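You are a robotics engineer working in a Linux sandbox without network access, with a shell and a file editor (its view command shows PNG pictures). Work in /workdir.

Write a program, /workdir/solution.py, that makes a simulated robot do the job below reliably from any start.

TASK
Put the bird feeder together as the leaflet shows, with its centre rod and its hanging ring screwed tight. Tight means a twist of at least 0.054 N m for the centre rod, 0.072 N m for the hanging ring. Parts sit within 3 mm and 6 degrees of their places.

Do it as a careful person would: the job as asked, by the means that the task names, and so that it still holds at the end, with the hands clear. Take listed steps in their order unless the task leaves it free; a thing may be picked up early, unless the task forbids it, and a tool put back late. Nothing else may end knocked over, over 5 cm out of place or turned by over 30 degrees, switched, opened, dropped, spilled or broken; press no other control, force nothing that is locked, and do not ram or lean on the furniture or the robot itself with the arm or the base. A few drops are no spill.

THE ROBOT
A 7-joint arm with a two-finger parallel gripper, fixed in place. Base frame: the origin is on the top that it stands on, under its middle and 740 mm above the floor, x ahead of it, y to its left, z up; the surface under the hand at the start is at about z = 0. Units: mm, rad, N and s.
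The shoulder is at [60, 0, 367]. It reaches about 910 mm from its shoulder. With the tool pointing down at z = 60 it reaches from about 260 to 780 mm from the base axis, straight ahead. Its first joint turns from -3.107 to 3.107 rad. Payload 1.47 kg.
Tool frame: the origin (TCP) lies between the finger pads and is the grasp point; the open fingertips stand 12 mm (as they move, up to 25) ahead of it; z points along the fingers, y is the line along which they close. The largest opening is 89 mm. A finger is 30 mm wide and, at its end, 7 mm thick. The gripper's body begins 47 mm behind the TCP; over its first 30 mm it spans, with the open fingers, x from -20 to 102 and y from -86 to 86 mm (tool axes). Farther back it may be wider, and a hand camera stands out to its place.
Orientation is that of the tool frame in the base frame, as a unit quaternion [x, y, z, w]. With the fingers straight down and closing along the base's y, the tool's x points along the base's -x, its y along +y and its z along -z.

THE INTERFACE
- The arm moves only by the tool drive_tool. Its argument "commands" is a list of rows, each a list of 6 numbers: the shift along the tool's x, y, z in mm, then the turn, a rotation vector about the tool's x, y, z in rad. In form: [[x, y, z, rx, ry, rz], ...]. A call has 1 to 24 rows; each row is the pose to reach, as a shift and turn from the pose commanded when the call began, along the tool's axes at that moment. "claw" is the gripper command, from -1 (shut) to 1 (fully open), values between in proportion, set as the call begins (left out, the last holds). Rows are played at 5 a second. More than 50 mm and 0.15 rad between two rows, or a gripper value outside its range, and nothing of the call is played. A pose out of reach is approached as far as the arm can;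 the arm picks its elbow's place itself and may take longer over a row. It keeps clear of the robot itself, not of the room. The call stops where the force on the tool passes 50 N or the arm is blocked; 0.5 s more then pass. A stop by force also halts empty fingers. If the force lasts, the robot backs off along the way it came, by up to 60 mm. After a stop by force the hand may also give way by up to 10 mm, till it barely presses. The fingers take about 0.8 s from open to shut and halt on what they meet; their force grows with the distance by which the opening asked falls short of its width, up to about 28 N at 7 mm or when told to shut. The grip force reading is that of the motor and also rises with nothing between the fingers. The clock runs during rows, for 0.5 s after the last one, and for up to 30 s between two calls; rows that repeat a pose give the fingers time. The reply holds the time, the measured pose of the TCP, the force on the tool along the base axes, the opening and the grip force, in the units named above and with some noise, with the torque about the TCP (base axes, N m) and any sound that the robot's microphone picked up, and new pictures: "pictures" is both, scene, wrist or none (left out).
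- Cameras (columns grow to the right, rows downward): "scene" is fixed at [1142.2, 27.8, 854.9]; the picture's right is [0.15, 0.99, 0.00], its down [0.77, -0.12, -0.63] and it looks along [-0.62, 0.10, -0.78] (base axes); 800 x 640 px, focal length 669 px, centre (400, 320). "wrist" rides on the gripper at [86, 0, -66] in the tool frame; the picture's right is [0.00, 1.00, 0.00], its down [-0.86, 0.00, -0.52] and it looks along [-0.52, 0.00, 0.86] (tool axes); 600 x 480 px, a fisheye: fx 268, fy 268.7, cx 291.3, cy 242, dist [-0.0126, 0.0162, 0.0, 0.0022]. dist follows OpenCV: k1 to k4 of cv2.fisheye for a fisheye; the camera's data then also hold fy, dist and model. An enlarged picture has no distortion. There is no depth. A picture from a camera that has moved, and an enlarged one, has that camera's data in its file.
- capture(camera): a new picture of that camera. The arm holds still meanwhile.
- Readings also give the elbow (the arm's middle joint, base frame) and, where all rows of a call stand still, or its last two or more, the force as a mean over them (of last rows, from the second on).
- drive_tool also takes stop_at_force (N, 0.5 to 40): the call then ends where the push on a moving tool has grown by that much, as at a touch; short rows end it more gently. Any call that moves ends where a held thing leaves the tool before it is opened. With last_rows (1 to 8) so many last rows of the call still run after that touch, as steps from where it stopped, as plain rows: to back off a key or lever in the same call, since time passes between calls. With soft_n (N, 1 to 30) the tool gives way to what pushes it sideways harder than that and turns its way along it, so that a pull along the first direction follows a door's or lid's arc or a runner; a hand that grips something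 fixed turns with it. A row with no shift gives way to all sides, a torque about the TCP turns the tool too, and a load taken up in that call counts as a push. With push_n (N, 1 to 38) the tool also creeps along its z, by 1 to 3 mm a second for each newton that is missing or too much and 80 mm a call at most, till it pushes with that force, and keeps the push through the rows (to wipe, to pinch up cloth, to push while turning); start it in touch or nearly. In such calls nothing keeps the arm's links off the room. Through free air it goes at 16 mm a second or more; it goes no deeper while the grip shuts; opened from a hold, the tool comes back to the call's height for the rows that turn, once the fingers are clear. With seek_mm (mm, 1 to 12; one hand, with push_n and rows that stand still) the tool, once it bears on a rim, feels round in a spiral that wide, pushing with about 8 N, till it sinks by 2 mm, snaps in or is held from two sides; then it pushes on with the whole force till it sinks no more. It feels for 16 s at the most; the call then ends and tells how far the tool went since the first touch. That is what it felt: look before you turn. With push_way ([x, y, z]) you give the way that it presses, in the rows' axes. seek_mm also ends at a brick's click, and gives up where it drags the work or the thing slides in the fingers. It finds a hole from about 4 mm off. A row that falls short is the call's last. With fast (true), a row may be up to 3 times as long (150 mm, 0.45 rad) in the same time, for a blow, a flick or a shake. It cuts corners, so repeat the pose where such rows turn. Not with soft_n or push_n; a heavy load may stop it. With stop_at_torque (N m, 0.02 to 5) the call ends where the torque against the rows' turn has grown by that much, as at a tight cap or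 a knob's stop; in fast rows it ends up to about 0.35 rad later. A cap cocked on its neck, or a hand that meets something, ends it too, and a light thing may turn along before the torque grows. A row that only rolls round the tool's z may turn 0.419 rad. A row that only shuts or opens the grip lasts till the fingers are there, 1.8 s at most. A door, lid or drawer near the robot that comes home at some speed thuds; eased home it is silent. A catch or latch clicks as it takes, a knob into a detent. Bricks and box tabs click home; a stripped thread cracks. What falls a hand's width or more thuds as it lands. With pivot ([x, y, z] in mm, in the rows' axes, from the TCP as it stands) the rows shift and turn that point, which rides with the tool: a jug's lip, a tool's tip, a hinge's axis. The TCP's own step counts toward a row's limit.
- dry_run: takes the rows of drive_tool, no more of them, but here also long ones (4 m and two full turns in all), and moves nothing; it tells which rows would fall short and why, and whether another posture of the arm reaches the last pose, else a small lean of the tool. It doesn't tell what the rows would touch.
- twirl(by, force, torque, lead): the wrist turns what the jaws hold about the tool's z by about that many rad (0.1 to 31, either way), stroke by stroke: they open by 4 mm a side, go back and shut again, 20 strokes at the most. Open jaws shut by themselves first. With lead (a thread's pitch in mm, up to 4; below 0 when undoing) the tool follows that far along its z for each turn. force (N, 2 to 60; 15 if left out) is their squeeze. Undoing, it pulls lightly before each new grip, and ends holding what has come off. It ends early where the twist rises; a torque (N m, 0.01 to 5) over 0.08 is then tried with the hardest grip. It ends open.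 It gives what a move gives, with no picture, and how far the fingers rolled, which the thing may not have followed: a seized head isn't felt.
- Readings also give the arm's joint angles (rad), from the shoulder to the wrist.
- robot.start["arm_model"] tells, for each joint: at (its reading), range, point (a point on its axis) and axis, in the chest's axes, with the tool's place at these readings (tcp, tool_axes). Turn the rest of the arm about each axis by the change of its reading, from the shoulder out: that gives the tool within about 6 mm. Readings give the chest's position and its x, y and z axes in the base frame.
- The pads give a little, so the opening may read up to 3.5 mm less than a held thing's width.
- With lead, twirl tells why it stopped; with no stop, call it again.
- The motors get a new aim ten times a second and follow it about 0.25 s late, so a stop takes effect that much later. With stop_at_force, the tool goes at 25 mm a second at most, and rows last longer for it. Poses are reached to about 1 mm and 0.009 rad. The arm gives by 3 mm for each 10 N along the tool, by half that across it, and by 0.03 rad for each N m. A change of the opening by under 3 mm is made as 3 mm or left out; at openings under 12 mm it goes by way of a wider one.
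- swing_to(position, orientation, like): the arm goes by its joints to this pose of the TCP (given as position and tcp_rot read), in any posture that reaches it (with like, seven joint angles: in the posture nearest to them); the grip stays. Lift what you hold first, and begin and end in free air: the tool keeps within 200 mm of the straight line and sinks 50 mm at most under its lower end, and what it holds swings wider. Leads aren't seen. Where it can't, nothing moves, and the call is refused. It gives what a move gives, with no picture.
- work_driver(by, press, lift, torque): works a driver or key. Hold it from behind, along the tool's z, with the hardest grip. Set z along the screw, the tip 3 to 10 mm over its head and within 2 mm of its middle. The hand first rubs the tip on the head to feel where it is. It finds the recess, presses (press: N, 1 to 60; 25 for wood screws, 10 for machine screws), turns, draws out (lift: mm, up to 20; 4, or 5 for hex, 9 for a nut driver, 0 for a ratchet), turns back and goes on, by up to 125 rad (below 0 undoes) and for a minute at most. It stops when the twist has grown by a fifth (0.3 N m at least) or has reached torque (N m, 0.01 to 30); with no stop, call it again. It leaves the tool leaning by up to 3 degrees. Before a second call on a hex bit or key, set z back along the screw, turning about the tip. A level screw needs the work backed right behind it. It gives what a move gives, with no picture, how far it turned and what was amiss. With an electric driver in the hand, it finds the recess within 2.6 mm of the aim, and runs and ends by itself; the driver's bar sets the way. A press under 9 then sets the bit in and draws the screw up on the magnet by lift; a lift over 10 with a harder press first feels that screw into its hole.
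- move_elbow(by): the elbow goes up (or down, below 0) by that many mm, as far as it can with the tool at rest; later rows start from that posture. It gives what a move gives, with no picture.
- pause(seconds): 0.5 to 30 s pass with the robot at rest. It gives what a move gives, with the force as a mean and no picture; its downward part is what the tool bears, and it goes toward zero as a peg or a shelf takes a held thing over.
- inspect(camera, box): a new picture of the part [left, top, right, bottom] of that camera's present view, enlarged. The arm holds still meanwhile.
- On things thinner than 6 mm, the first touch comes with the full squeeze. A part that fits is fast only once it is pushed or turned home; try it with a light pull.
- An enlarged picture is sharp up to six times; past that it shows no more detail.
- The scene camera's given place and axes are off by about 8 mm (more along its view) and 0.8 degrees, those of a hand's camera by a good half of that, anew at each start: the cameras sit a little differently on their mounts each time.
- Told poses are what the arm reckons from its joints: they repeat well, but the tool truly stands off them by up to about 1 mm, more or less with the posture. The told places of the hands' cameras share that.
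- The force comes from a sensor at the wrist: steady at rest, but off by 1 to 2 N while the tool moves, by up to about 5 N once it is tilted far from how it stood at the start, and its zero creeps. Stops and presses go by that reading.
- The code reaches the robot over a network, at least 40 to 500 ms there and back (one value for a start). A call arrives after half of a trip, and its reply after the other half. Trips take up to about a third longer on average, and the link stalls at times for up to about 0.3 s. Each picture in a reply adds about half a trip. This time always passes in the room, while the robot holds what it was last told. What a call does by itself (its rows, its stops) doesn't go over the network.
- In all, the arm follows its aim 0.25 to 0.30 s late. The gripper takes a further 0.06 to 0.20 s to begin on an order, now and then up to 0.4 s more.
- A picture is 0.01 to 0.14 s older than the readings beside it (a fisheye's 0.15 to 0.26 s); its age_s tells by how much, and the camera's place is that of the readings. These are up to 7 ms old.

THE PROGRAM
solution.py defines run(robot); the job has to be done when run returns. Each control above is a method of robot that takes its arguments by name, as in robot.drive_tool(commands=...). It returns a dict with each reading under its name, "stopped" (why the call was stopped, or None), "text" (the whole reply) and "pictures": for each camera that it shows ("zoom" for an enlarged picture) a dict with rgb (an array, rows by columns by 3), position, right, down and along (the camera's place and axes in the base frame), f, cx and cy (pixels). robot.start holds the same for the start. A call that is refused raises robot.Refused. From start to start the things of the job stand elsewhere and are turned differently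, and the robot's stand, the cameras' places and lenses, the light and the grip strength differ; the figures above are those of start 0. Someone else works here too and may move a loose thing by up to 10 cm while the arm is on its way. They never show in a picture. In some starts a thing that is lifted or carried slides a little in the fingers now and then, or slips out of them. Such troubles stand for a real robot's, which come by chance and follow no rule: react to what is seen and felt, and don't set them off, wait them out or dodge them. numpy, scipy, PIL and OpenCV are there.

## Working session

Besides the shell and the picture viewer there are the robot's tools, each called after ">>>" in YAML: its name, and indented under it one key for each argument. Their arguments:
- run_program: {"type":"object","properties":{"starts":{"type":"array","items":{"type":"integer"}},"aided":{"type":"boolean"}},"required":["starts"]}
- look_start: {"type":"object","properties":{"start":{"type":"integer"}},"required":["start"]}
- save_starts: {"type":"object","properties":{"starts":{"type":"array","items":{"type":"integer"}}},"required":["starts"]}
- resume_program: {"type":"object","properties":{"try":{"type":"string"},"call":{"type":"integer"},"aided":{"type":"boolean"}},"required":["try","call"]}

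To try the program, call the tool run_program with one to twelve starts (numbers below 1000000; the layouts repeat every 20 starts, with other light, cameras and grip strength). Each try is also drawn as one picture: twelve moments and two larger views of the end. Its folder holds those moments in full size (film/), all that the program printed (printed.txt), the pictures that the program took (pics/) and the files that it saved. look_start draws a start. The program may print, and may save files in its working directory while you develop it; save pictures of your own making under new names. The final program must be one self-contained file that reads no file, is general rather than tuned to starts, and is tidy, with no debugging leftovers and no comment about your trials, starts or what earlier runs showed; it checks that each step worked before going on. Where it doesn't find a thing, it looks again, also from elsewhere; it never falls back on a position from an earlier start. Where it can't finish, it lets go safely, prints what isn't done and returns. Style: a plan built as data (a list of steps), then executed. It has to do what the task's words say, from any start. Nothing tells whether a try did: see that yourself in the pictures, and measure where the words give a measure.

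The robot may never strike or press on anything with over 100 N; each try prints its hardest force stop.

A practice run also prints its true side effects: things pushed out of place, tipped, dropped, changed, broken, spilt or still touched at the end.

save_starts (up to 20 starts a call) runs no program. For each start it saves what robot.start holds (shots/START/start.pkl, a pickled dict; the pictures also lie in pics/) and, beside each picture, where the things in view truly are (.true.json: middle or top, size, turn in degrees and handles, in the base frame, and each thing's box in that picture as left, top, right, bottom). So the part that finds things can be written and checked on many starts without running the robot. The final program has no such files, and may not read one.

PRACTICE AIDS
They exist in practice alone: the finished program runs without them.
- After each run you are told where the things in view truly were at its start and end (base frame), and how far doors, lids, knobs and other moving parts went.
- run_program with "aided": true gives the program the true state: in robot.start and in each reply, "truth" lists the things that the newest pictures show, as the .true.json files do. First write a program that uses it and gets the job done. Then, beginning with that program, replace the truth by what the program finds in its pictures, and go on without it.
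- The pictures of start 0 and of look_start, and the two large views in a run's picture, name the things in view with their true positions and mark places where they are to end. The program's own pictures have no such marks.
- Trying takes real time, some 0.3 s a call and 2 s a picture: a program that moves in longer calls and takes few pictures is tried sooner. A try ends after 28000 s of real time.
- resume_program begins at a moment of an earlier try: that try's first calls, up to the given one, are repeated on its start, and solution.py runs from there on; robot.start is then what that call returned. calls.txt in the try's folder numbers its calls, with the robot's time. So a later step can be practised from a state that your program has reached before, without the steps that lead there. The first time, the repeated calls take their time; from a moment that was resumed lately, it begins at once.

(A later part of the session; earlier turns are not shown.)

```bash
cd /workdir; cat src/d_arm.py
```

```text
# ---------------------------------------------------------------- the arm

LINK_RADIUS = 58.0
LINE, SWING = "line", "swing"
ROUGHLY_KNOWN = {"leaflet": 12.0, "stand": 1.5}
GUIDES = ("base", "rack", "tray")
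FIXED = ("stand", "mast", "room")


class Joints:
    """The arm's model: where its tool and links stand at given joint angles."""

    def __init__(self, start):
        model = start["arm_model"]
        chest = pose(start["chest position"], np.array(start["chest axes"]).T)
        self.points = carry(chest, model["point"])
        self.axes = unit(np.array(model["axis"]) @ chest[:3, :3].T)
        self.tool = chest @ pose(model["tcp"], np.array(model["tool_axes"]).T)
        self.at = np.array(model["at"])
        self.low, self.high = np.array(model["range"]).T + [[0.08], [-0.08]]

    def forward(self, angles):
        """The tool's pose, and a point and the direction of each joint's axis."""
        rotation, shift, points, axes = np.eye(3), np.zeros(3), [], []
        for point, axis, angle in zip(self.points, self.axes, angles - self.at):
            points.append(rotation @ point + shift)
            axes.append(rotation @ axis)
            rotation = rotation @ turn(axis * angle)
            shift = points[-1] - rotation @ point
        return pose(shift, rotation) @ self.tool, np.array(points), np.array(axes)

    def bearing(self, point):
        return np.arctan2(*(point - self.points[0])[1::-1])

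    def wrist_turn(self, tool):
        """About how far the last joint stands from its middle at a tool pose."""
        level = turn(np.cross(tool[:3, 2], -UP)) @ tool[:3, :3]
        return wrap(self.bearing(carry(tool, (0, 0, -200))) - heading(level))

    def solve(self, tool):
        """Joint angles for a tool pose with the elbow and the forearm about upright, or None."""
        angles = np.array([self.bearing(carry(tool, (0, 0, -200))), 0, 0, 2.1, 0, 1.1, self.wrist_turn(tool)])
        upright = np.diag([0, 0, 0.02, 0, 0.012, 0, 0])
        for _ in range(25):
            now, points, axes = self.forward(angles)
            miss = np.r_[(tool - now)[:3, 3] / 300, cv2.Rodrigues(tool[:3, :3] @ now[:3, :3].T)[0][:, 0]]
            slopes = np.r_[np.cross(axes, now[:3, 3] - points).T / 300, axes.T, upright]
            step = np.linalg.solve(slopes.T @ slopes + 1e-4 * np.eye(7), slopes.T @ np.r_[miss, -upright @ angles])
            if norm(miss) < 3e-3 and norm(step) < 0.03:
                return angles
            angles = np.clip(angles + step * min(1.0, 0.5 / norm(step)), self.low, self.high)
        return None

    def strain(self, angles):
        """How awkward a posture is: near a joint's end, stretched out at elbow or wrist, or twisted."""
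        room = np.minimum(angles - self.low, self.high - angles)
        stretch = max(0.75 - angles[3], 0) + max(0.35 - abs(angles[5]), 0)
        return np.maximum(0.45 - room, 0).sum() + stretch + 0.1 * (angles[2] ** 2 + angles[4] ** 2)

    def links(self, angles):
        """Points along the middle of the arm, from the shoulder to the hand; elbow and wrist bulge to one side."""
        tool, points, axes = self.forward(angles)
        chain = [points[1], points[2], points[3], points[3] - 70 * axes[3], points[5] - 170 * axes[4],
                 points[5] - 50 * axes[5], points[5] + 15 * axes[5], carry(tool, (0, 0, -245)), carry(tool, (0, 0, -170))]
        return np.vstack([along(a, b, 30) for a, b in zip(chain, chain[1:])])


def between(start, goal, share):
    """The pose at a share of the straight way from start to goal."""
    return start @ pose(share * carry(inv(start), goal[:3, 3]), share * turn_of(inv(start) @ goal))


def distance(a, b):
    """How unlike two poses are, with a turn counted 100 mm out from its axis."""
    return apart(a, b) + 100 * norm(turn_of(inv(a) @ b))


def backed(tool, length):
    return tool @ pose((0, 0, -length))


class Arm:
    """Moves the arm, works the fingers and takes pictures. held is the part in the fingers, in the tool's frame."""

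    def __init__(self, robot):
        self.robot = robot
        self.joints = Joints(robot.start)
        self.held = self.scene = None
        self.read(robot.start)
        self.mount = inv(self.tool) @ told_pose(robot.start["pictures"]["wrist"])
        self.lens = View(robot.start["pictures"]["wrist"])
        self.tint = self.lens.tint

    def read(self, reply, way=()):
        """Takes in a reply. Rows count from the commanded pose, the aim: it is kept track of along their way."""
        self.tool = pose(reply["position"], Rotation.from_quat(reply["tcp_rot"]).as_matrix())
        if reply["stopped"]:
            way = [between(a, b, share) for a, b in zip(way, way[1:]) for share in np.linspace(0, 1, 21)]
            way = sorted(way, key=lambda at: -distance(at, self.tool))
        close = way and distance(way[-1], self.tool) < 6
        self.aim = between(way[-1], self.tool, 0.15) if close else self.tool
        self.angles = np.array(reply["joint angles"])
        self.opening = reply["finger_gap"]
        self.force, self.moment = np.array(reply["ft_force"]), np.array(reply["moment"])
        self.stopped = reply["stopped"]
        if self.held and self.opening < 1.2:
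            self.held, place = None, self.load.centre
            raise Trouble("the part slipped out of the fingers", place)
        return reply

    @property
    def hand(self):
        return Body(hand_shape(round(self.opening)), self.tool)

    @property
    def load(self):
        """The part in the fingers, where it is now."""
        return Body(self.held.shape, self.tool @ self.held.pose)

    def drive(self, rows, **options):
        rows = [[float(value) for value in row] for row in rows]
        way = [self.aim] + [self.aim @ pose(row[:3], row[3:]) for row in rows]
        return self.read(self.robot.drive_tool(commands=rows, **options), way)

    def line(self, goal, stride=35.0, rest=1, **options):
        """Goes straight to a pose; tells whether it got there without a stop."""
        while True:
            change = inv(self.aim) @ goal
            row = np.r_[change[:3, 3], turn_of(change)]
            count = int(max(norm(row[:3]) / stride, norm(row[3:]) / 0.13)) + 1
            shares = np.minimum(np.arange(1, count + rest + 1) / count, 1)[:24]
            self.drive(np.outer(shares, row), **options)
            if self.stopped or shares[-1] == 1:
                return not self.stopped

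    def path(self, poses, **options):
        changes = [inv(self.aim) @ at for at in poses]
        self.drive([np.r_[change[:3, 3], turn_of(change)] for change in changes], **options)

    def roll(self, angle, position, stride, **options):
        """Turns the tool about its own z at a position close by, and rests."""
        count = int(abs(angle) / stride) + 1
        shares = np.minimum(np.arange(count + 3) / count, 1)
        self.drive([np.r_[carry(inv(self.aim), position), 0, 0, share * angle] for share in shares], **options)

    def rest(self):
        """Lets the arm come to rest, so that its readings hold for a picture."""
        self.drive([np.zeros(6)])

    def swing(self, goal, angles):
        orientation = Rotation.from_matrix(goal[:3, :3]).as_quat()
        self.read(self.robot.swing_to(position=goal[:3, 3].tolist(), orientation=orientation.tolist(), like=angles.tolist()), [goal])

    def fingers(self, opening):
        self.drive([np.zeros(6)] * 2, claw=float(np.clip(2 * opening / WIDEST - 1, -1, 1)))

    def enlarge(self, camera, lens, local, margin):
        """A camera's picture, enlarged around some points that are given in its own frame."""
        pixels = lens.pixels(local)
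        half = np.clip(np.ptp(pixels, axis=0).max() / 2 + margin * lens.focal[0] / norm(local.mean(0)), 30, 190)
        middle = np.clip((pixels.min(0) + pixels.max(0)) / 2, half, lens.size - half)
        box = np.r_[middle - half, middle + half].astype(int).tolist()
        return self.robot.inspect(camera=camera, box=box)["pictures"]["zoom"]

    def view(self, picture):
        """A picture that the hand camera has just taken."""
        return View(picture, self.tool, self.mount, [Body(hand_shape(round(self.opening), False), self.tool)], self.tint)

    def look(self, points, margin):
        """The hand camera's view of some points."""
        return self.view(self.enlarge("wrist", self.lens, carry(inv(self.tool @ self.mount), points), margin))

    def watch(self, points, margin):
        """The fixed camera's view of some points."""
        view = View(self.enlarge("scene", self.scene, carry(inv(self.scene.pose), points), margin), covers=[self.hand])
        view.pose = self.scene.pose
        return view


class Space:
    """What stands on the table, and the ways that keep clear of it."""

    def __init__(self, arm):
        self.arm, self.joints = arm, arm.joints
        self.things = {name: Body(SHAPES[name], np.eye(4)) for name in ("stand", "mast")}

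    def others(self, *names):
        return [body for name, body in self.things.items() if name not in names]

    def bearer(self, point):
        """The name of the base or the tray that lies under a point, if any."""
        low = (point * (1, 1, 0) + 2 * UP)[None]
        return next((name for name in GUIDES if self.things[name].distance(low)[0] < 0), None)

    def floor_at(self, point):
        bearer = self.bearer(point)
        return SHAPES[bearer].floor if bearer else 0.0

    def move(self, guide, place):
        """Notes a new place of the base or a tray, and so of all that stands on it."""
        change = level(place) @ inv(self.things[guide].pose)
        for body in [body for body in self.others("leaflet", *FIXED) if self.bearer(body.centre) == guide]:
            body.pose = change @ body.pose

    def clear(self, body, margin, skip=()):
        """Whether a body keeps a margin from the table and the things, and more from the leaflet."""
        if body.vertices[:, 2].min() < min(margin, 10):
            return False
        for name, other in self.things.items():
            need = margin + ROUGHLY_KNOWN.get(name, 0)
            if name not in skip and gap_between(body, other, need) < need:
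                return False
        return True

    def vacant(self, kind, place, name):
        """Whether no part, the named one aside, is in the way of one of that kind at a pose."""
        body = Body(SHAPES[kind], place)
        return all(gap_between(body, other, 0) > -1.5 and other.distance(carry(place, body.shape.core)).min() > -0.5
                   for other in self.others(name, *GUIDES))

    def links_clear(self, angles, margin):
        links, need = self.joints.links(angles), LINK_RADIUS + margin
        near = [body for body in self.others("stand") if norm(links - body.centre, axis=1).min() < body.shape.radius + need]
        return min([links[:, 2].min()] + [body.distance(links).min() for body in near]) > need

    def hand_clear(self, tool, opening, margin):
        """Whether the hand and its load are clear of everything at a pose."""
        held = self.arm.held
        bodies = [Body(hand_shape(round(opening)), tool)] + ([Body(held.shape, tool @ held.pose)] if held else [])
        return all(self.clear(body, margin) for body in bodies)

    def free(self, tool, angles, opening, margin):
        return self.links_clear(angles, min(margin, 15)) and self.hand_clear(tool, opening, margin)

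    def leg(self, start, angles, goal):
        """How the arm can go from one pose to another: (manner, goal, its angles), or None."""
        ends = self.joints.solve(goal)
        if ends is None:
            return None
        sliding = apart(start, goal) < 270 and norm(turn_of(inv(start) @ goal)) < 0.15
        straight = abs(ends - angles).max() < (1.8 if sliding else 0.7) and (sliding or abs(angles[2]) < 0.35)
        length = max(apart(start, goal), 200 * abs(ends - angles).max())
        for share in np.linspace(0, 1, int(length / 18) + 2)[1:]:
            now = angles + share * (ends - angles)
            tool = between(start, goal, share) if straight else self.joints.forward(now)[0]
            margin = np.clip(0.25 * length * min(share, 1 - share), 3, 12 if straight else 30)
            if not self.free(tool, now, self.arm.opening, margin):
                return None
        return LINE if straight else SWING, goal, ends

    def routes(self, goal):
        """Clear ways to a pose, as lists of legs: the lowest and most direct first."""
        start, known = self.arm.tool, {}

        def exits(tool):
            lifts = [(h, raised(tool, h)) for h in (0, 50, 110, 180, 260)]
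            return lifts + [(h + 30, backed(tool, h)) for h in (70, 150) if tool[2, 2] > -0.98]

        middles = [(0, None)] + [(cost + 150, tool) for cost, tool in self.waypoints(start, goal)]
        ways = itertools.product(enumerate(exits(start)), enumerate(middles), enumerate(exits(goal)))
        for way in sorted(ways, key=lambda way: sum(cost for _, (cost, _) in way)):
            stops = [((k, index), tool) for k, (index, (_, tool)) in enumerate(way) if index] + [("goal", goal)]
            legs, name, tool, angles = [], "start", start, self.arm.angles
            for next_name, next_tool in stops:
                if (name, next_name) not in known:
                    known[name, next_name] = self.leg(tool, angles, next_tool)
                if known[name, next_name] is None:
                    break
                legs.append(known[name, next_name])
                name, (_, tool, angles) = next_name, legs[-1]
            else:
                yield legs

    def waypoints(self, start, goal):
        """Poses high over the middle of the work, with the hand pointing down."""
        middle = self.things["base"].centre if "base" in self.things else start[:3, 3]
        bearing = self.joints.bearing(middle)
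        yaw = bearing - (self.joints.wrist_turn(start) + self.joints.wrist_turn(goal)) / 2
        place = self.joints.points[0][:2] + 420 * np.array([np.cos(bearing), np.sin(bearing)])
        return [(z - 350, pose((*place, z), pointing_down(yaw))) for z in (350, 430, 520)]

    def travel(self, goal):
        """Goes through free air to a pose; where the robot refuses a swing, it tries another way."""
        for refusals in range(4):
            legs = next(itertools.islice(self.routes(goal), 3 * refusals, None), None)
            if legs is None:
                break
            try:
                for manner, tool, angles in legs:
                    self.arm.swing(tool, angles) if manner == SWING else self.arm.line(tool, 45)
                    if self.arm.stopped or apart(self.arm.tool, tool) > 8:
                        raise Trouble(f"the arm stopped on its way: {self.arm.stopped}")
                return
            except self.arm.robot.Refused:
                dbg("swing refused", xyz(tool), angles)
                continue
        raise Trouble("there is no clear way for the arm")
```

```bash
cd /workdir; cat src/e_sight.py
```

```text
# ---------------------------------------------------------------- finding the things

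# Where to look first for the things around the feeder base: in its frame, and how far around.
AROUND_BASE = {"rack": ((220, -90, 0), 90), "tray": ((-260, -20, 0), 90), "leaflet": ((0, 200, 0), 130)}

# How far a fit may be expected to shift and turn a thing.
FLAT = (3, 3, 0.2, 0.001, 0.001, 0.03)
SLIGHT = (1.5, 1.5, 0.5, 0.001, 0.001, 0.012)
SEATED = (0.6, 0.6, 0.6, 0.008, 0.008, 0.015)
IN_PADS = (1.5, 1.5, 0.3, 0.02, 0.02, 0.02)

# A part counts as seen where the pictures bear out this share of its outline; with the lesser one, it is worth a closer look.
SHOWN, LIKELY = 0.6, 0.5

# A search that comes to nothing is made anew from other sides, and over another radius.
SEARCHES = (((1.0, -1.0), 180), ((0.3, -1.7), 250), ((1.7, -0.3), 210))


def kind_of(name):
    return name.split()[0]


def recognise(view):
    """The base, the trays and the leaflet where one picture shows them, or None."""
    def shown(body):
        return support(body, [view], within=2)

    bases = [search(Body(SHAPES["base"], pose(spot)), [view], 60, np.pi / 4, finest=2) for spot in green_spots(view)]
    for base in sorted(bases, key=shown, reverse=True):
        guesses = [{name: search(Body(SHAPES[name], base.pose @ spin(side) @ pose(place)), [view], reach, 0.25, finest=3)
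                    for name, (place, reach) in AROUND_BASE.items()} for side in QUARTERS]
        found = max(guesses, key=lambda guess: sum(map(shown, guess.values())))
        dbg("recognise", "%.2f" % shown(base), xyz(base.pose), ["%.2f" % shown(body) for body in found.values()])
        if shown(base) > 0.5 and np.mean([shown(body) for body in found.values()]) > 0.5:
            return dict(found, base=base)
    return None


class Sight:
    """Looks for the things and keeps their places up to date. feeder names the parts that are in place."""

    def __init__(self, arm, space):
        self.arm, self.space, self.things = arm, space, space.things
        self.feeder, self.mistaken, self.fruitless = ["base"], [], 0

    def viewpoint(self, point, distance, side, pitch, earlier):
        """A free tool pose from which the hand camera faces a point, apart from earlier views."""
        joints, eye, ahead = self.arm.joints, self.arm.mount[:3, 3], self.arm.mount[:3, 2]
        options = itertools.product(np.arange(-2.0, 2.01, 0.25), (-0.3, 0, 0.25, 0.5, 0.75, 1.0), (1.0, 1.3, 1.7))
        screens = [self.things[name] for name in ("leaflet", "stand")]
        for turned, tilt, scale in sorted(options, key=lambda o: abs(o[0] - side) + 1.5 * abs(o[1] - pitch) + 2 * o[2]):
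            axes = pointing_down(joints.bearing(point) + turned, tilt)
            tool = pose(point - axes @ (eye + scale * distance * ahead), axes)
            if any(unit(point - view.eye) @ axes @ ahead > np.cos(0.42) for view in earlier):
                continue
            angles = joints.solve(tool)
            if (angles is not None and joints.strain(angles) < 0.25
                    and not any(body.hides(point[None], carry(tool, eye))[0] for body in screens)
                    and self.space.free(tool, angles, WIDEST, 25)):
                return tool
        raise Trouble("no viewpoint is in reach")

    def views(self, points, distance, margin, sides, pitch):
        """Pictures of some points from several sides."""
        views, middle = [], (points.min(0) + points.max(0)) / 2
        for side in sides if self.arm.angles[6] * sides[0] < 0 else sides[::-1]:
            self.space.travel(self.viewpoint(middle, distance, side, pitch, views))
            if self.arm.held:
                self.arm.rest()
            else:
                self.arm.fingers(WIDEST)
            views.append(self.arm.look(points, margin))
        return views

    def views_afar(self, points, margin, sides=(1.0, -1.0)):
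        """Two pictures of a wide area; from so far off, they agree with each other less well."""
        views = self.views(points, 370, margin, sides, 0.25)
        for view in views:
            view.slack = 0.8
        return views

    def covers(self, *names):
        """All that may hide the named things."""
        return self.space.others(*names) + ([self.arm.load] if self.arm.held else [])

    def shows(self, name, body, views):
        """How well the pictures bear out a part's outline and colour, from 0 to 1."""
        colour = colouring(body, views, kind_of(name))[0]
        return support(body, views, self.covers(name)) * min(0.4 + 2 * colour, 1)

    # The first look round

    def sketch(self):
        """Places the base, the trays and the leaflet roughly. As the room isn't known yet, the hand only rises for this."""
        arm = self.arm
        for height in (420, 490):
            arm.line(raised(arm.tool, max(height - arm.tool[2, 3], 0)), rest=2)
            scene = View(arm.robot.capture(camera="scene")["pictures"]["scene"], covers=[arm.hand])
            found = recognise(scene) or recognise(arm.view(arm.robot.capture(camera="wrist")["pictures"]["wrist"]))
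            if found:
                self.things.update(found, room=Body(SHAPES["room"], found["rack"].pose))
                for kind, holders in HOLDERS.items():
                    for number, holder in enumerate(holders, 1):
                        self.things[f"{kind} {number}"] = Body(SHAPES[kind], found["rack"].pose @ holder)
                return scene
        raise Trouble("the feeder base and the trays were not found")

    def calibrate(self):
        """Finds how the hand camera really sits, from pictures of the base all around.

        The base's x is taken away from the robot, so that the panes that are hardest to reach come first.
        """
        base, mount, views, apparent = self.things["base"], self.arm.mount, [], []
        way = -1 if self.arm.angles[6] > 0 else 1
        for side, pitch, reach in ((1.9, 0, 60), (0.7, 0.5, 20), (-0.5, 0, 20), (-1.9, 0, 20)):
            views += self.views(base.vertices, 230, reach, [way * side], pitch)
            base = at_best_range(search(base, views[-1:], reach, 0.08), views[-1], 18)
            base = refine(base, views[-1:], (5, 5, 5, 0.01, 0.01, 0.03), windows=(2, 1.5, 1, 1))
            dbg("base view %.2f" % support(base, views[-1:]), xyz(base.pose))
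            if support(base, views[-1:]) < 0.5:
                raise Trouble("the feeder base is not where it was seen")
            apparent.append(base.pose)
            base = Body(base.shape, level(base.pose))

        def unpack(numbers):
            return mount @ nudge(numbers[:6], (6,) * 3 + (0.01,) * 3), base.pose @ nudge(numbers[6:], (9, 9, 0.15, 0, 0, 0.03))

        def placed(numbers):
            camera, place = unpack(numbers)
            return [view.pose @ inv(view.tool @ camera) @ place for view in views]

        numbers = fit_outlines([(base.shape, view, ()) for view in views], placed, 12, (1.0, 1.5, 1.0, 1.0, 0.8, 0.8), apparent)
        dbg("calibrated", np.array([support(Body(base.shape, at), [view], within=0.9) for at, view in zip(placed(numbers), views)]), xyz(unpack(numbers)[1]))
        if min(support(Body(base.shape, at), [view], within=0.9) for at, view in zip(placed(numbers), views)) < 0.6:
            raise Trouble("the pictures of the feeder base do not agree")
        self.arm.mount, place = unpack(numbers)
        table = sample(views[1].colours(), views[1].project(base.centre + 108 * around(UP, 60)))
        self.arm.tint = np.median(table, 0) * (1, 1, 0)
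        shift = (place - self.things["base"].pose)[:3, 3] * (1, 1, 0)
        for body in self.space.others("base", *FIXED):
            body.pose = shifted(body.pose, shift)
        outward = self.arm.joints.bearing(place[:3, 3])
        self.things["base"].pose = level(place) @ spin(min(QUARTERS, key=lambda side: abs(wrap(heading(place) + side - outward))))

    def survey(self):
        """Finds the base, the trays, the leaflet and the parts."""
        scene = self.sketch()
        self.calibrate()
        for tray in ("rack", "tray"):
            views = self.relocate(tray, 30)
            names = [step.name for step in PLAN[::-1] if (kind_of(step.name) in HOLDERS) == (tray == "rack")]
            lost = [name for name in names if name not in self.things or self.near(name, self.things[name].pose, views)[0] < SHOWN]
            dbg("survey", tray, xyz(self.things[tray].pose), "lost", lost)
            for name in lost:
                self.things.pop(name, None)
            for name in lost:
                self.spot(name, views, self.things[tray].centre, 230)
        measured = [self.things["base"], *self.space.others("base", "leaflet", *FIXED)]
        register(scene, Body(Group(measured), measured[0].pose), 60)
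        self.things["leaflet"] = search(self.things["leaflet"], [scene], 35, 0.08, finest=2)
        self.arm.scene = scene

    # The base and the trays

    def members(self, guide):
        return self.feeder if guide == "base" else [guide]

    def whole(self, guide):
        """The feeder as far as it is built, or a tray, as one body."""
        return Body(Group([self.things[name] for name in self.members(guide)]), self.things[guide].pose)

    def follow(self, guide, views):
        """The pose in which the feeder or a tray appears in pictures, or None if it is not about where it was."""
        body, covers = self.whole(guide), self.covers(*self.members(guide))
        if len(borne_out(body, views, covers)) < 30:
            return body.pose
        seen, shown = refit(body, views, SLIGHT, covers, 6, 0.05)
        dbg("follow", guide, "%.2f" % shown, (xyz(seen.pose) - xyz(body.pose))[:4])
        if shown < 0.42:
            return None
        self.space.move(guide, seen.pose)
        return seen.pose

    def relocate(self, guide, reach=110.0):
        """Looks for the feeder or a tray from two sides; returns the pictures."""
        for reach in (reach, 130):
            body = self.whole(guide)
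            views = self.views_afar(body.vertices, max(reach, 60))
            seen = refine(search(body, views, reach, reach / 300), views, FLAT)
            dbg("relocate", guide, "%.2f" % support(seen, views, within=1.2), xyz(seen.pose))
            if support(seen, views, within=1.2) > 0.5:
                self.space.move(guide, seen.pose)
                return views
        raise Trouble(f"the {guide} was not found")

    # The parts

    def near(self, name, place, views):
        """How well a part shows very near a pose, and the part as it is seen there."""
        body = refine(Body(SHAPES[kind_of(name)], place), views, SEATED, self.covers(name))
        return support(body, views, self.covers(name)), body

    def above(self, name, place, views, reach):
        """The same for a part that may not have sunk all the way down to the pose."""
        lifted = best_of([Body(SHAPES[kind_of(name)], place)], views, self.covers(name), np.outer(np.arange(2, reach), UP), 1.0)
        down, up = (self.near(name, at, views) for at in (place, lifted.pose))
        dbg("above", name, "%.2f" % down[0], (down[1].pose - place)[:3, 3], "%.2f" % up[0], (up[1].pose - place)[2, 3].round(1))
        return up if up[0] > down[0] + 0.12 else down

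    def fit_loose(self, name, body, views, reach):
        """How well a loose part shows, and the part: standing on the floor under it, or else leaning."""
        covers = self.covers(name)
        leaning = lean_into_place(body, views, covers, reach)
        fits = [(self.shows(name, leaning, views) - 0.08, leaning)] if lean(leaning.pose) > 0.06 else []
        for start in (body, leaning):
            if lean(start.pose) < 0.3:
                standing = Body(body.shape, level(start.pose, self.space.floor_at(start.centre)))
                standing = refine(search(standing, views, reach, 0.25, covers), views, FLAT, covers)
                standing.pose = level(standing.pose, self.space.floor_at(standing.centre))
                fits.append((self.shows(name, standing, views), standing))
        best = max(fits, key=score)[1]
        return self.shows(name, best, views), best

    def doubt(self, shown, body):
        """A sighting counts for less where one like it has proved false."""
        return shown - 0.15 * sum(other.shape is body.shape and alike(body, other) for other in self.mistaken), body

    def spot(self, name, views, middle, reach, finds=()):
        """Searches pictures for a part whose place isn't known, first of all in the holders; tells whether it was found."""
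        kind, bare = kind_of(name), [view.without(self.covers(name)) for view in views]
        best = max([(0, None), *finds], key=score)
        for holder in (self.things["rack"].pose @ holder for holder in HOLDERS.get(kind, ())):
            if self.space.vacant(kind, holder, name):
                shown, body = self.near(name, holder, views)
                best = max(best, self.doubt(shown + 0.12, body), key=score)
        for tilt in KINDS[kind].tilts:
            if best[0] < (0.62 if tilt and kind not in HOLDERS else 0.8):
                for body in hunt(kind, bare, middle * (1, 1, 0) + 3 * UP, reach, rad(tilt)):
                    if best[0] < 0.8:
                        best = max(best, self.doubt(*self.fit_loose(name, body, bare, 9)), key=score)
        dbg("spot", name, "%.2f" % best[0], best[1] and xyz(best[1].pose))
        if best[0] > LIKELY:
            self.things[name] = best[1]
        return best[0] > LIKELY

    def find(self, step, place):
        """Looks for a part around a place, then all over the work: in its seat, in a holder or loose."""
        name, (sides, radius) = step.name, SEARCHES[self.fruitless % len(SEARCHES)]
        middles = sorted((self.things[guide].centre for guide in GUIDES), key=lambda middle: norm(middle - place))
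        for middle in (place, *middles):
            middle = middle * (1, 1, 0) + 20 * UP
            views = self.views_afar(middle + radius * around(UP, 8), 20, sides)
            for guide in GUIDES:
                if norm(self.things[guide].centre - middle) < 220 and self.follow(guide, views) is None:
                    self.relocate(guide)
            seat = self.things["base"].pose @ step.seat
            turns = np.arange(0, np.pi, 0.2) if name == "ring" else [0]
            finds = [self.above(name, seat @ spin(angle), views, step.mouth - seat[2, 3]) for angle in turns]
            if self.spot(name, views, middle, radius + 30, [find for find in finds if find[0] > SHOWN]):
                self.fruitless = 0
                return
        self.fruitless += 1
        raise Trouble("the part was not found")

    def keep(self, name, shown, body, complaint):
        """Notes a part's place if it shows well enough there, and else forgets it."""
        if shown < SHOWN:
            self.mistaken.append(self.things.pop(name))
            raise Trouble(complaint, self.mistaken[-1].centre)
        self.things[name] = body

    def study(self, name):
        """Measures a part that lies or leans, from three sides and close by, starting from several guesses."""
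        body, best = self.things[name], (0, None)
        views = self.views(body.vertices, 220, 25, (1.5, 0.0, -1.5), 0.1)
        length = body.pose[:3, np.ptp(body.shape.vertices, axis=0).argmax()]
        for twist in (0 * UP, np.pi * UP, 0.5 * length, -0.5 * length, np.pi * length, 0.2 * UP, -0.2 * UP):
            if best[0] < 0.86:
                seen = self.fit_loose(name, turned(body, body.centre, twist), views, 8)[1]
                best = max(best, (support(seen, views, self.covers(name)), seen), key=score)
                dbg("study", name, "%.2f" % support(seen, views, self.covers(name)), xyz(seen.pose), seen.centre)
        self.keep(name, *best, "the part is not where it was seen")

    def confirm(self, name):
        """Measures a part from where the hand hovers over it."""
        body = self.things[name]
        views = [self.arm.look(body.vertices, 14)]
        seen, shown = refit(body, views, FLAT, self.covers(name), 5, 0.06)
        dbg("confirm", name, "%.2f" % shown, (xyz(seen.pose) - xyz(body.pose))[:4])
        self.keep(name, shown, seen, "the part is not where it was seen")

    def check(self, name, guide, seat, reach):
        """Looks whether a part that was let go stands at a pose in the guide's frame, or above it."""
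        views = [self.arm.look(self.things[name].vertices, 20), self.arm.look(self.whole(guide).vertices, 10)]
        frame = self.follow(guide, views)
        if frame is None:
            views = self.relocate(guide)
            frame = self.things[guide].pose
        shown, seen = self.above(name, frame @ seat, views, reach)
        seen.pose = self.things[guide].pose @ inv(frame) @ seen.pose
        self.keep(name, shown, seen, "the part does not show in its place")

    def side_view(self, guide, frame):
        """The fixed camera's view of the part in the fingers, set right by the feeder or the tray under it."""
        points = self.arm.load.vertices
        under = guide and Body(self.whole(guide).shape, frame)
        if under:
            points = np.r_[points, under.vertices[norm((under.vertices - points.mean(0))[:, :2], axis=1) < 110]]
        view = self.arm.watch(points, 15)
        if under:
            register(view, under, 6, self.covers(*self.members(guide)))
            dbg("side view %.2f" % support(under, [view], self.covers(*self.members(guide))), carry(inv(view.pose), under.centre) - carry(inv(self.arm.scene.pose), under.centre), 1000 * turn_of(inv(view.pose) @ self.arm.scene.pose))
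        view.slack = 0.7 if under else 2.0
        return view

    def measure_load(self, views, grip):
        """Measures how the part sits in the fingers, where it may have slid or rolled; tells whether it shows there."""
        load, covers = self.arm.load, self.space.others()
        pads = pose(carry(load.pose, grip.point), self.arm.tool[:3, :3] @ turn((np.pi / 2, 0, 0)))
        for reach, swing in ((8, 0.2), (25, 1.2)):
            rivals = [search(load, views, reach, swing, covers, pads, 0.7), load]
            for k, axis in itertools.product((0, 1), np.eye(3)):
                pivot, axis = carry(rivals[k].pose, grip.point), rivals[k].pose[:3, :3] @ axis
                if abs(axis @ pads[:3, 2]) < 0.3:
                    rolls = [turned(rivals[k], pivot, angle * axis) for angle in grid(swing, 0.025)]
                    rivals[k] = best_of(rolls, views, covers, np.zeros((1, 3)), 1.0)
            rivals += [Body(load.shape, raised(load.pose, slide)) for slide in either(4, 8, 12)]
            seen, shown = best_fit(load, rivals, views, IN_PADS, covers, pads)
            if shown > 0.7:
                break
        dbg("load %.2f" % shown, (inv(pads) @ seen.pose @ inv(load.pose) @ pads)[:3, 3], np.degrees(turn_of(inv(pads) @ seen.pose @ inv(load.pose) @ pads)), ["%.2f/%d" % (support(seen, [view], covers), len(borne_out(seen, [view], covers))) for view in views])
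        if shown > 0.5:
            self.arm.held = Body(load.shape, inv(self.arm.tool) @ seen.pose)
        return shown > 0.5

    def review(self):
        """Looks at the finished feeder from three sides; names the parts that do not show in their places."""
        views = self.views(self.whole("base").vertices, 330, 15, (1.7, 0.0, -1.7), 0.5)
        if self.follow("base", views) is None:
            return list(self.feeder)
        hits = {name: borne_out(self.things[name], views, self.covers(name), 1.5) for name in self.feeder}
        dbg("review", {name: (len(hit), round(hit.mean(), 2) if len(hit) else 0) for name, hit in hits.items()})
        return [name for name, hit in hits.items() if len(hit) > 30 and hit.mean() < 0.3]
```

```bash
cd /workdir; cat src/f_planner.py
```

```text
# ---------------------------------------------------------------- choosing grips and places

HOVER = 62.0
WRIST_LIMIT = 2.6


@dataclass(eq=False)
class Place:
    """Where a part is let go: a pose in the frame of its guide, if any, entered from a height above it.

    It may stop short of that by play. drop tells how far it is meant to slide on down by itself.
    """
    guide: str
    seat: np.ndarray
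    entry: float
    play: float = PLAY
    final: bool = False
    drop: float = 0.0

    def short(self, drop):
        return Place(self.guide, raised(self.seat, drop), max(self.entry - drop, 0), drop=drop)


@dataclass
class Move:
    """A way to move a part: its grip, its pose at the start, and its pose at the place in the guide's frame."""
    grip: Grip
    start: np.ndarray
    place: Place
    seat: np.ndarray


class Planner:
    """Chooses grips that are in reach and clear of everything, both where a part is and where it goes."""

    def __init__(self, space):
        self.space, self.joints, self.things = space, space.joints, space.things
        self.failed = []

    def frame(self, place):
        return self.things[place.guide].pose if place.guide else np.eye(4)

    def effort(self, name, part, grip, lift):
        """The cost of having the hand on a part at a pose, of shifting it by lift, and of leaving it."""
        tool, wide = part @ grip.tool, grip.opening
        if tool[2, 2] > -0.45 or abs(self.joints.wrist_turn(tool)) > WRIST_LIMIT:
            return np.inf
        checks = [(tool, wide, 0.7), (shifted(tool, lift), grip.width, 3), (backed(tool, HOVER), wide, 5), (tool, grip.width, 0.7)]
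        checks += [(shifted(tool, length * unit(lift)), grip.width, 2) for length in np.arange(12, norm(lift), 20)]
        checks += [(backed(tool, d), wide, 2) for d in (15, 35)]
        if not all(self.space.clear(Body(hand_shape(round(opening)), at), margin, [name]) for at, opening, margin in checks):
            return np.inf
        postures = [self.joints.solve(at) for at, _, _ in checks[:3]]
        if any(angles is None or not self.space.links_clear(angles, 5) for angles in postures) or np.ptp(postures, axis=0).max() > 0.9:
            return np.inf
        hand = Body(hand_shape(round(wide)), tool)
        room = min(gap_between(hand, other, 6) for other in self.space.others(name, *GUIDES))
        distrust = sum(distance(tool, other) < 20 for other in self.failed)
        return 3 * max(map(self.joints.strain, postures)) + 0.15 * (6 - room) + 2 * distrust

    def cheapest(self, name, part, grip, lift):
        """The best of the turns that leave the part the same: its cost, and the part's pose so turned."""
        options = [part @ symmetry for symmetry in KINDS[kind_of(name)].symmetries]
        costs = [0.1 * self.joints.wrist_turn(option @ grip.tool) ** 2 for option in options]
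        best = np.inf, part
        for k in np.argsort(costs):
            if costs[k] < best[0] - 0.05:
                best = min(best, (costs[k] + self.effort(name, options[k], grip, lift), options[k]), key=score)
        return best

    def lift(self, name):
        """The shift that frees a part from what it stands in: upward, or outward from under the robot's stand."""
        body, way = self.things[name], UP
        if gap_between(Body(body.shape, raised(body.pose, 50)), self.things["stand"], 8) < 8:
            way = unit(body.centre * (1, 1, 0)) + 0.3 * UP
        lifts = [length * way for length in range(15, 190, 10)]
        return next((lift for lift in lifts if self.space.clear(Body(body.shape, shifted(body.pose, lift)), 7, [name])), lifts[1])

    def spots(self, name, tilt, yaws):
        """Free places where a part can rest at a tilt, the easiest to reach first.

        The table is taken to end with the trays, the leaflet and the robot.
        """
        corners = np.vstack([(0, 0, 0), *(self.things[guide].vertices for guide in ("rack", "tray", "leaflet"))])
        sides = ConvexHull(corners[:, :2]).equations
        points = carry(self.things["base"].pose, plane_grid((450, 450), 18).reshape(-1, 3))
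        points = points[(points[:, :2] @ sides[:, :2].T + sides[:, 2]).max(1) < -30]
        for body in self.space.others(name, "rack", "tray"):
            points = points[body.distance(points + 7 * UP) > 25]
        spots = []
        for point in sorted(points, key=lambda point: abs(norm((point - self.joints.points[0])[:2]) - 450)):
            for yaw in yaws:
                body = resting(kind_of(name), tilt, yaw, point + self.space.floor_at(point) * UP)
                if (not any(other == yaw and apart(body.pose, spot.seat) < 60 for other, spot in spots)
                        and self.space.clear(Body(body.shape, raised(body.pose, 7)), 6.5, [name])
                        and self.space.clear(Body(body.shape, raised(body.pose, 11)), 14, [name, "rack", "tray"])):
                    spots.append((yaw, Place(None, body.pose, 2)))
        return [spot for _, spot in spots]

    def places(self, step, tier):
        """Where a part may go: first its seat, then places to stand it for a new grip, then places to lay it."""
        name, kind = step.name, kind_of(step.name)
        entry, tilts = step.mouth - step.seat[2, 3], rad(KINDS[kind].tilts)
        if tier == 0:
            return [Place("base", raised(step.seat, step.thread), entry - step.thread, step.play, final=True)]
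        if tier == 2:
            spots = [spot for tilt in tilts[1:] for spot in self.spots(name, tilt, np.arange(8) * np.pi / 4)]
            return spots + [spot.short(5) for spot in spots]
        if kind not in HOLDERS:
            return self.spots(name, 0, np.arange(0, KINDS[kind].turns[1], np.pi / 4))
        holders = [Place("rack", holder, HOLDER_DEPTH[kind]) for holder in HOLDERS[kind]]
        holders += [Place("base", later.seat, entry, step.play) for later in PLAN[PLAN.index(step) + 1:] if kind_of(later.name) == kind]
        holders = [place for place in holders if self.space.vacant(kind, self.frame(place) @ place.seat, name)]
        return [place.short(8) for place in self.places(step, 0) + holders] if kind == "perch" else holders

    def choose(self, step, in_hand=None, direct=True):
        """The first move of the shortest chain that takes a part to its seat, or None.

        in_hand is the grip if the part is held already. Unless direct, the seat is not the first stop.
        """
        name, grips = step.name, sorted(KINDS[kind_of(step.name)].grips, key=lambda grip: grip.cost)
        places, lift = functools.cache(functools.partial(self.places, step)), None if in_hand else self.lift(name)

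        @functools.cache
        def hold(place, grip, taking=True):
            if place:
                part = raised(self.frame(place) @ place.seat, -taking * place.drop)
                return self.cheapest(name, part, grip, (place.entry + taking * place.drop + 20) * UP)
            return (0, None) if in_hand else self.cheapest(name, self.things[name].pose, grip, lift)

        def link(origin, place, usable):
            best = np.inf, None
            for grip in usable:
                if grip.cost < best[0] and grip.cost + hold(origin, grip)[0] < best[0]:
                    (taking, start), (leaving, seat) = hold(origin, grip), hold(place, grip, False)
                    if grip.cost + taking + leaving < best[0]:
                        best = grip.cost + taking + leaving, Move(grip, start, place, inv(self.frame(place)) @ seat)
            return best[1]

        def onward(origin, tiers, usable):
            for tier in tiers:
                for place in places(tier):
                    move = link(origin, place, usable)
                    if move and (tier == 0 or onward(place, range(tier), grips)):
                        return move
            return None

        return onward(None, range(0 if direct else 1, 3), [in_hand] if in_hand else grips)
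```

```bash
cd /workdir; cat src/g_job.py src/z_run.py; cat b build.sh; ls dev
```

```text
# ---------------------------------------------------------------- the job

ATTEMPTS = 24
TOUCH = 8.0
PITCH = 1.0

# While screwing, the hand aims this much too low: its push keeps the base from turning along.
PRESS = 3.0

# Where a part that has landed on a rim is tried next.
POKES = [np.eye(4), spin(0.014), spin(-0.014),
         *(pose(way) for way in 0.9 * around(UP, 4)), *(pose(way) for way in 1.8 * around(UP, 8))]

# A thread is turned to an ample multiple of its least twist; if the fingers slip before, the lesser one will do.
AMPLE, ENOUGH = 1.75, 1.35


class Job:
    def __init__(self, robot):
        self.arm = Arm(robot)
        self.space = Space(self.arm)
        self.things = self.space.things
        self.sight = Sight(self.arm, self.space)
        self.planner = Planner(self.space)
        self.move, self.misses, self.tight = None, 0, set()

    @property
    def grip(self):
        """The grip as the part now sits in the fingers."""
        return replace(self.move.grip, tool=inv(self.arm.held.pose))

    def withdraw(self):
        """Draws the hand, and what it holds, out from among the things."""
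        arm = self.arm
        for _ in range(8):
            if self.space.hand_clear(arm.tool, arm.opening, 4):
                return
            arm.line(raised(arm.tool, 25) if arm.held else backed(arm.tool, 25), 5, stop_at_force=15)

    # Taking and letting go

    def hover(self, name, part, grip):
        """Goes to where the open fingers point at a part; part is its pose, turned to suit the grip."""
        self.things[name].pose = part
        if abs(self.arm.opening - grip.opening) > 3:
            self.arm.fingers(grip.opening)
        self.space.travel(backed(part @ grip.tool, HOVER))
        self.arm.rest()

    def reach(self, name, grip):
        arm, tool = self.arm, self.things[name].pose @ grip.tool
        arm.line(backed(tool, 40), rest=0)
        if not arm.line(tool, 4, stop_at_force=7) and apart(arm.tool, tool) > 2.5:
            self.back_off(grip, "the fingers met something on their way")

    def clamp(self, name, grip):
        self.arm.fingers(KINDS[kind_of(name)].shut)
        dbg("gap", self.arm.opening, self.arm.force)
        if not -min(3.8, 0.6 * grip.width) < self.arm.opening - grip.width < 2.5:
            self.back_off(grip, "the fingers did not close on the part")

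    def back_off(self, grip, complaint=None):
        """Opens the fingers and draws them back; with a complaint, that grip is trusted less from now on."""
        arm, tool = self.arm, self.arm.tool
        if arm.opening < grip.opening - 3:
            arm.fingers(grip.opening)
        arm.line(backed(tool, 25), 8, rest=0)
        arm.line(backed(tool, HOVER), rest=3)
        if complaint:
            self.planner.failed.append(tool)
            raise Trouble(complaint)

    def pick(self, step):
        """Takes the part, or else a spare one of its kind, and lifts it clear."""
        arm, name, things = self.arm, step.name, self.things
        if lean(things[name].pose) > 0.06:
            self.sight.study(name)
        self.move = move = self.planner.choose(step)
        if move is None:
            spares = [other for other in things if kind_of(other) == kind_of(name) and other not in self.sight.feeder]
            things.update(zip(spares, np.roll([things[other] for other in spares], 1)))
            raise Trouble("no grip is in reach")
        dbg("plan", name, "final" if move.place.final else move.place.guide, "grip", KINDS[kind_of(name)].grips.index(move.grip), xyz(move.start @ move.grip.tool)[:4])
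        self.hover(name, move.start, move.grip)
        self.sight.confirm(name)
        if apart(things[name].pose, move.start) > 5:
            return
        lift = self.planner.lift(name)
        self.reach(name, move.grip)
        self.clamp(name, move.grip)
        arm.held = Body(things[name].shape, inv(arm.tool) @ things.pop(name).pose)
        arm.held.pose[1, 3] = inv(move.grip.tool)[1, 3]
        if not arm.line(shifted(arm.tool, lift), 5, stop_at_force=14):
            raise Trouble(f"the lift was stopped: {arm.stopped}")

    # Putting

    def aim(self, step):
        """Brings the part over its place and measures both; returns the pose that it is to end in."""
        arm = self.arm
        for _ in range(4):
            place, seat = self.move.place, self.move.seat
            goal = self.planner.frame(place) @ seat
            tool = goal @ inv(arm.held.pose)
            self.space.travel(raised(tool, place.entry + 20))
            arm.rest()
            close = arm.look(np.r_[arm.load.vertices, raised(goal, place.entry)[:3, 3] + 30 * around(UP, 6)], 10)
            frame = self.planner.frame(place)
            if place.guide:
                frame = self.sight.follow(place.guide, [close, arm.look(self.sight.whole(place.guide).vertices, 10)])
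            if frame is None:
                self.sight.relocate(place.guide)
                self.replan(step)
                continue
            if not self.sight.measure_load([close, self.sight.side_view(place.guide, frame)], self.move.grip):
                arm.fingers(0)
                raise Trouble("the part does not show in the fingers")
            goal = frame @ seat
            if distance(goal @ inv(arm.held.pose), tool) < 8:
                return goal
            self.replan(step)
        raise Trouble("the part and its place do not keep still")

    def replan(self, step, direct=True):
        """Plans anew for the part as it now sits in the fingers."""
        move = self.planner.choose(step, self.grip, direct)
        dbg("replan", move and (move.place.final, move.place.guide))
        if move is None:
            raise Trouble("no place is in reach with this grip")
        self.move = move

    def lower(self, goal, place, depth):
        """Lowers the part into its place.

        It feels for the seat by as much as depth. Where it lands on a rim, it is lifted off and tried a little aside.
        """
        arm, height, pokes = self.arm, place.entry + 3, list(POKES)
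        while pokes:
            tried = goal @ pokes.pop(0)
            tool = tried @ inv(arm.held.pose)
            arm.line(raised(tool, height), 6)
            arm.line(raised(tool, -depth), 1.5, rest=0, stop_at_force=TOUCH)
            before, height = height, (arm.load.pose - goal)[2, 3]
            dbg("lower", (arm.load.pose - goal)[:3, 3], arm.force)
            if height < -5:
                raise Trouble("nothing bears the part in its place")
            if height < place.play:
                return
            if height < before - 7 and len(pokes) < len(POKES) - 1:
                goal, pokes = tried, POKES[1:]
            height += 2.5
        raise Trouble("the part does not go in")

    def put(self, step):
        """Sets the part in its place, lets go and looks at it. After repeated misses it is set aside for a new grip."""
        arm, name = self.arm, step.name
        self.misses += 1
        if self.misses > 6:
            raise Trouble("the part was set down", self.set_down(name))
        if self.misses == 4:
            self.replan(step, direct=False)
        goal = self.aim(step)
        place, seat = self.move.place, self.move.seat
        self.lower(goal, place, 0 if place.drop or KINDS[kind_of(name)].shut else 8)
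        if place.final and step.thread:
            seat = seat @ spin(-self.start_thread(name))
        self.things[name], arm.held, self.misses = arm.load, None, 0
        self.back_off(self.move.grip)
        if place.guide:
            self.sight.check(name, place.guide, raised(seat, -place.drop), place.entry + place.drop + 4)
        else:
            self.sight.study(name)

    def set_down(self, name):
        """Lowers the part onto a free spot just as it is held, and lets go; returns where that was."""
        arm, bearing = self.arm, self.arm.joints.bearing
        for spot in (place.seat[:3, 3] for place in self.planner.spots(name, 0, [0])):
            tool = spin(bearing(spot) - bearing(arm.tool[:3, 3])) @ arm.tool
            load = Body(arm.held.shape, tool @ arm.held.pose)
            tool = shifted(tool, spot + 15 * UP - (*load.centre[:2], load.vertices[:, 2].min()))
            angles = arm.joints.solve(tool)
            if angles is not None and self.space.free(tool, angles, self.move.grip.opening, 3):
                self.space.travel(raised(tool, 40))
                arm.line(raised(tool, -45), 2, stop_at_force=TOUCH)
                arm.held, self.misses = None, 0
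                self.back_off(self.move.grip)
                return spot
        raise Trouble("there is no room to set the part down")

    # Screwing

    def start_thread(self, name):
        """Gives a part on its thread a first turn, as far as its grip allows; returns the angle."""
        arm, grip = self.arm, self.grip
        start = arm.aim @ arm.held.pose
        poses = [raised(start @ spin(-angle), -0.5 - PITCH * angle / (2 * np.pi)) for angle in np.arange(0, 1.5, 0.1)]
        poses = poses[:1] + list(itertools.takewhile(lambda part: self.planner.effort(name, part, grip, UP) < 4, poses[1:]))
        arm.path([part @ grip.tool for part in poses], stop_at_force=12)
        dbg("start thread", len(poses), arm.force, arm.moment, arm.stopped)
        return heading(inv(arm.load.pose) @ start)

    def stroke(self, step, position, zero):
        """Turns to the end of the wrist's way, and on by small steps if the part resists; tells whether it is tight."""
        arm, twists = self.arm, []
        arm.roll(max(np.pi / 2 - arm.joints.wrist_turn(arm.aim), 0), position, 0.3, stop_at_torque=0.08)
        dbg("stroke", arm.tool[:3, 3] - position, arm.force, round(arm.moment[2] - zero, 3), "STOP" if arm.stopped else "")
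        if not arm.stopped and arm.moment[2] - zero < 0.6 * step.twist:
            return False
        for _ in range(8):
            arm.roll(0.1, position, 0.3)
            twists.append(arm.moment[2] - zero)
            if sum(twist > AMPLE * step.twist for twist in twists) == 2:
                break
        dbg("twists", np.array(twists) * 1000)
        return np.mean(sorted(twists)[-3:]) > ENOUGH * step.twist

    def on_axis(self, name):
        """A part's pose in the base's frame, set upright on the centre line."""
        local = inv(self.things["base"].pose) @ self.things[name].pose
        return pose(local[2, 3] * UP, (0, 0, heading(local)))

    def screw(self, step):
        """Screws a part home that stands on its thread, half a turn to each grip."""
        arm, name, part, base = self.arm, step.name, self.things[step.name], self.things["base"]
        grip, wrist_turn = KINDS[kind_of(name)].grips[0], arm.joints.wrist_turn
        around_it = replace(grip, width=2 * norm(part.shape.vertices[:, :2], axis=1).max())
        self.hover(name, self.planner.cheapest(name, base.pose @ self.on_axis(name), grip, UP)[1], grip)
        self.sight.check(name, "base", self.on_axis(name), 6)
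        part = self.things[name]
        part.pose = base.pose @ self.on_axis(name)
        self.reach(name, grip)
        for _ in range(2 * step.thread + 10):
            zero, start, position = arm.moment[2], wrist_turn(arm.aim), (part.pose @ grip.tool)[:3, 3]
            self.clamp(name, grip)
            tight = self.stroke(step, position - PRESS * UP, zero)
            angle = wrist_turn(arm.aim) - start
            sunk = min(PITCH * angle / (2 * np.pi), (part.pose - step.seat)[2, 3])
            part.pose = raised(part.pose @ spin(-angle), -sunk)
            if tight:
                dbg("tight with", (part.pose - step.seat)[2, 3].round(2), "mm left")
                self.back_off(around_it)
                self.sight.check(name, "base", level(self.on_axis(name), step.seat[2, 3]), step.thread + 2)
                if (self.things[name].pose - step.seat)[2, 3] > 2.6:
                    raise Trouble("the part is tight but not down")
                return self.tight.add(name)
            arm.fingers(around_it.opening)
            arm.roll(-np.pi * (wrist_turn(arm.aim) > 0.9), position - sunk * UP, 0.39)
        self.back_off(around_it, "the part does not get tight")

    # The steps

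    def is_home(self, step):
        """Whether the part stands in its seat, or on its thread."""
        miss = inv(self.things["base"].pose @ step.seat) @ self.things[step.name].pose
        if step.thread:
            return norm(miss[:2, 3]) < 6 and lean(miss) < 0.2 and miss[2, 3] < step.thread + 3
        return norm(miss[:3, 3]) < 2.6 and lean(miss) < 0.07

    def survey(self):
        for _ in range(3):
            try:
                return self.sight.survey()
            except Trouble as trouble:
                print(f"looking round: {trouble}")
        raise Trouble("the things of the job were not found")

    def fit(self, step):
        """Does whatever the part needs next, until it is in its place."""
        name = step.name
        clue = self.things["rack" if kind_of(name) in HOLDERS else "tray"].centre
        for _ in range(ATTEMPTS):
            try:
                self.withdraw()
                if self.arm.held:
                    self.put(step)
                elif name not in self.things:
                    self.sight.find(step, clue)
                elif not self.is_home(step):
                    self.pick(step)
                elif step.thread and name not in self.tight:
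                    self.screw(step)
                else:
                    seat = level(self.on_axis(name), step.seat[2, 3]) if step.thread else step.seat
                    self.things[name].pose = self.things["base"].pose @ seat
                    return self.sight.feeder.append(name)
            except Trouble as trouble:
                print(f"{name}: {trouble}")
                clue = clue if trouble.place is None else trouble.place
        raise Trouble(f"the {name} could not be fitted")

    def leave(self, name):
        """Sets down what is still in the fingers and lifts the hand clear."""
        arm = self.arm
        try:
            self.withdraw()
            if arm.held:
                self.set_down(name)
        except Trouble as trouble:
            print(f"leaving: {trouble}")
        arm.line(raised(arm.tool, max(300 - arm.tool[2, 3], 0)), 5, stop_at_force=15)


def run(robot):
    job = Job(robot)
    undone = [step.name for step in PLAN]
    try:
        job.survey()
        for step in PLAN:
            job.fit(step)
            undone.remove(step.name)
        undone = job.sight.review()
    except (Trouble, robot.Refused) as trouble:
        print(f"stopped: {trouble}")
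        job.leave(undone[0] if undone else None)
    print(f"not done: {', '.join(undone)}" if undone else "the feeder is complete")
#!/bin/bash
# ./b LAST [resume state]
cd /workdir; printf 'LAST = "%s"\nRESUME = "%s"\n' "$1" "${2:+/workdir/runs/$2}" > /tmp/cfg.py; ./build.sh dev "dev/x1.py /tmp/cfg.py"
#!/bin/bash
# build.sh            -> final program;  build.sh dev [extra.py] -> with development hooks
cd /workdir
if [ "$1" = dev ]; then cat src/*.py dev/hook.py $2 > solution.py; else cat src/*.py | grep -v '^\s*dbg(' > solution.py; fi
python3 -m py_compile solution.py && wc -l solution.py; rm -rf __pycache__
cal0.pkl
cal1.py
e1.py
e2.py
e3.py
e4.py
e5.py
ed.py
hook.py
l1post.pkl
lib0.py
m1.py
m2.py
m3.py
m4.py
m5.py
meas.py
mont.py
s1.py
s2.py
t1.py
t10.py
t11.py
t12.py
t13.py
t14.py
t15.py
t16.py
t17.py
t18.py
t19.py
t2.py
t20.py
t21.py
t22.py
t23.py
t24.py
t25.py
t26.py
t27.py
t28.py
t29.py
t3.py
t30.py
t31.py
t32.py
t33.py
t34.py
t35.py
t36.py
t37.py
t38.py
t39.py
t4.py
t40.py
t41.py
t42.py
t43.py
t44.py
t45.py
t5.py
t6.py
t7.py
t8.py
t9.py
tools.py
v.py
x1.py
x2.py
```

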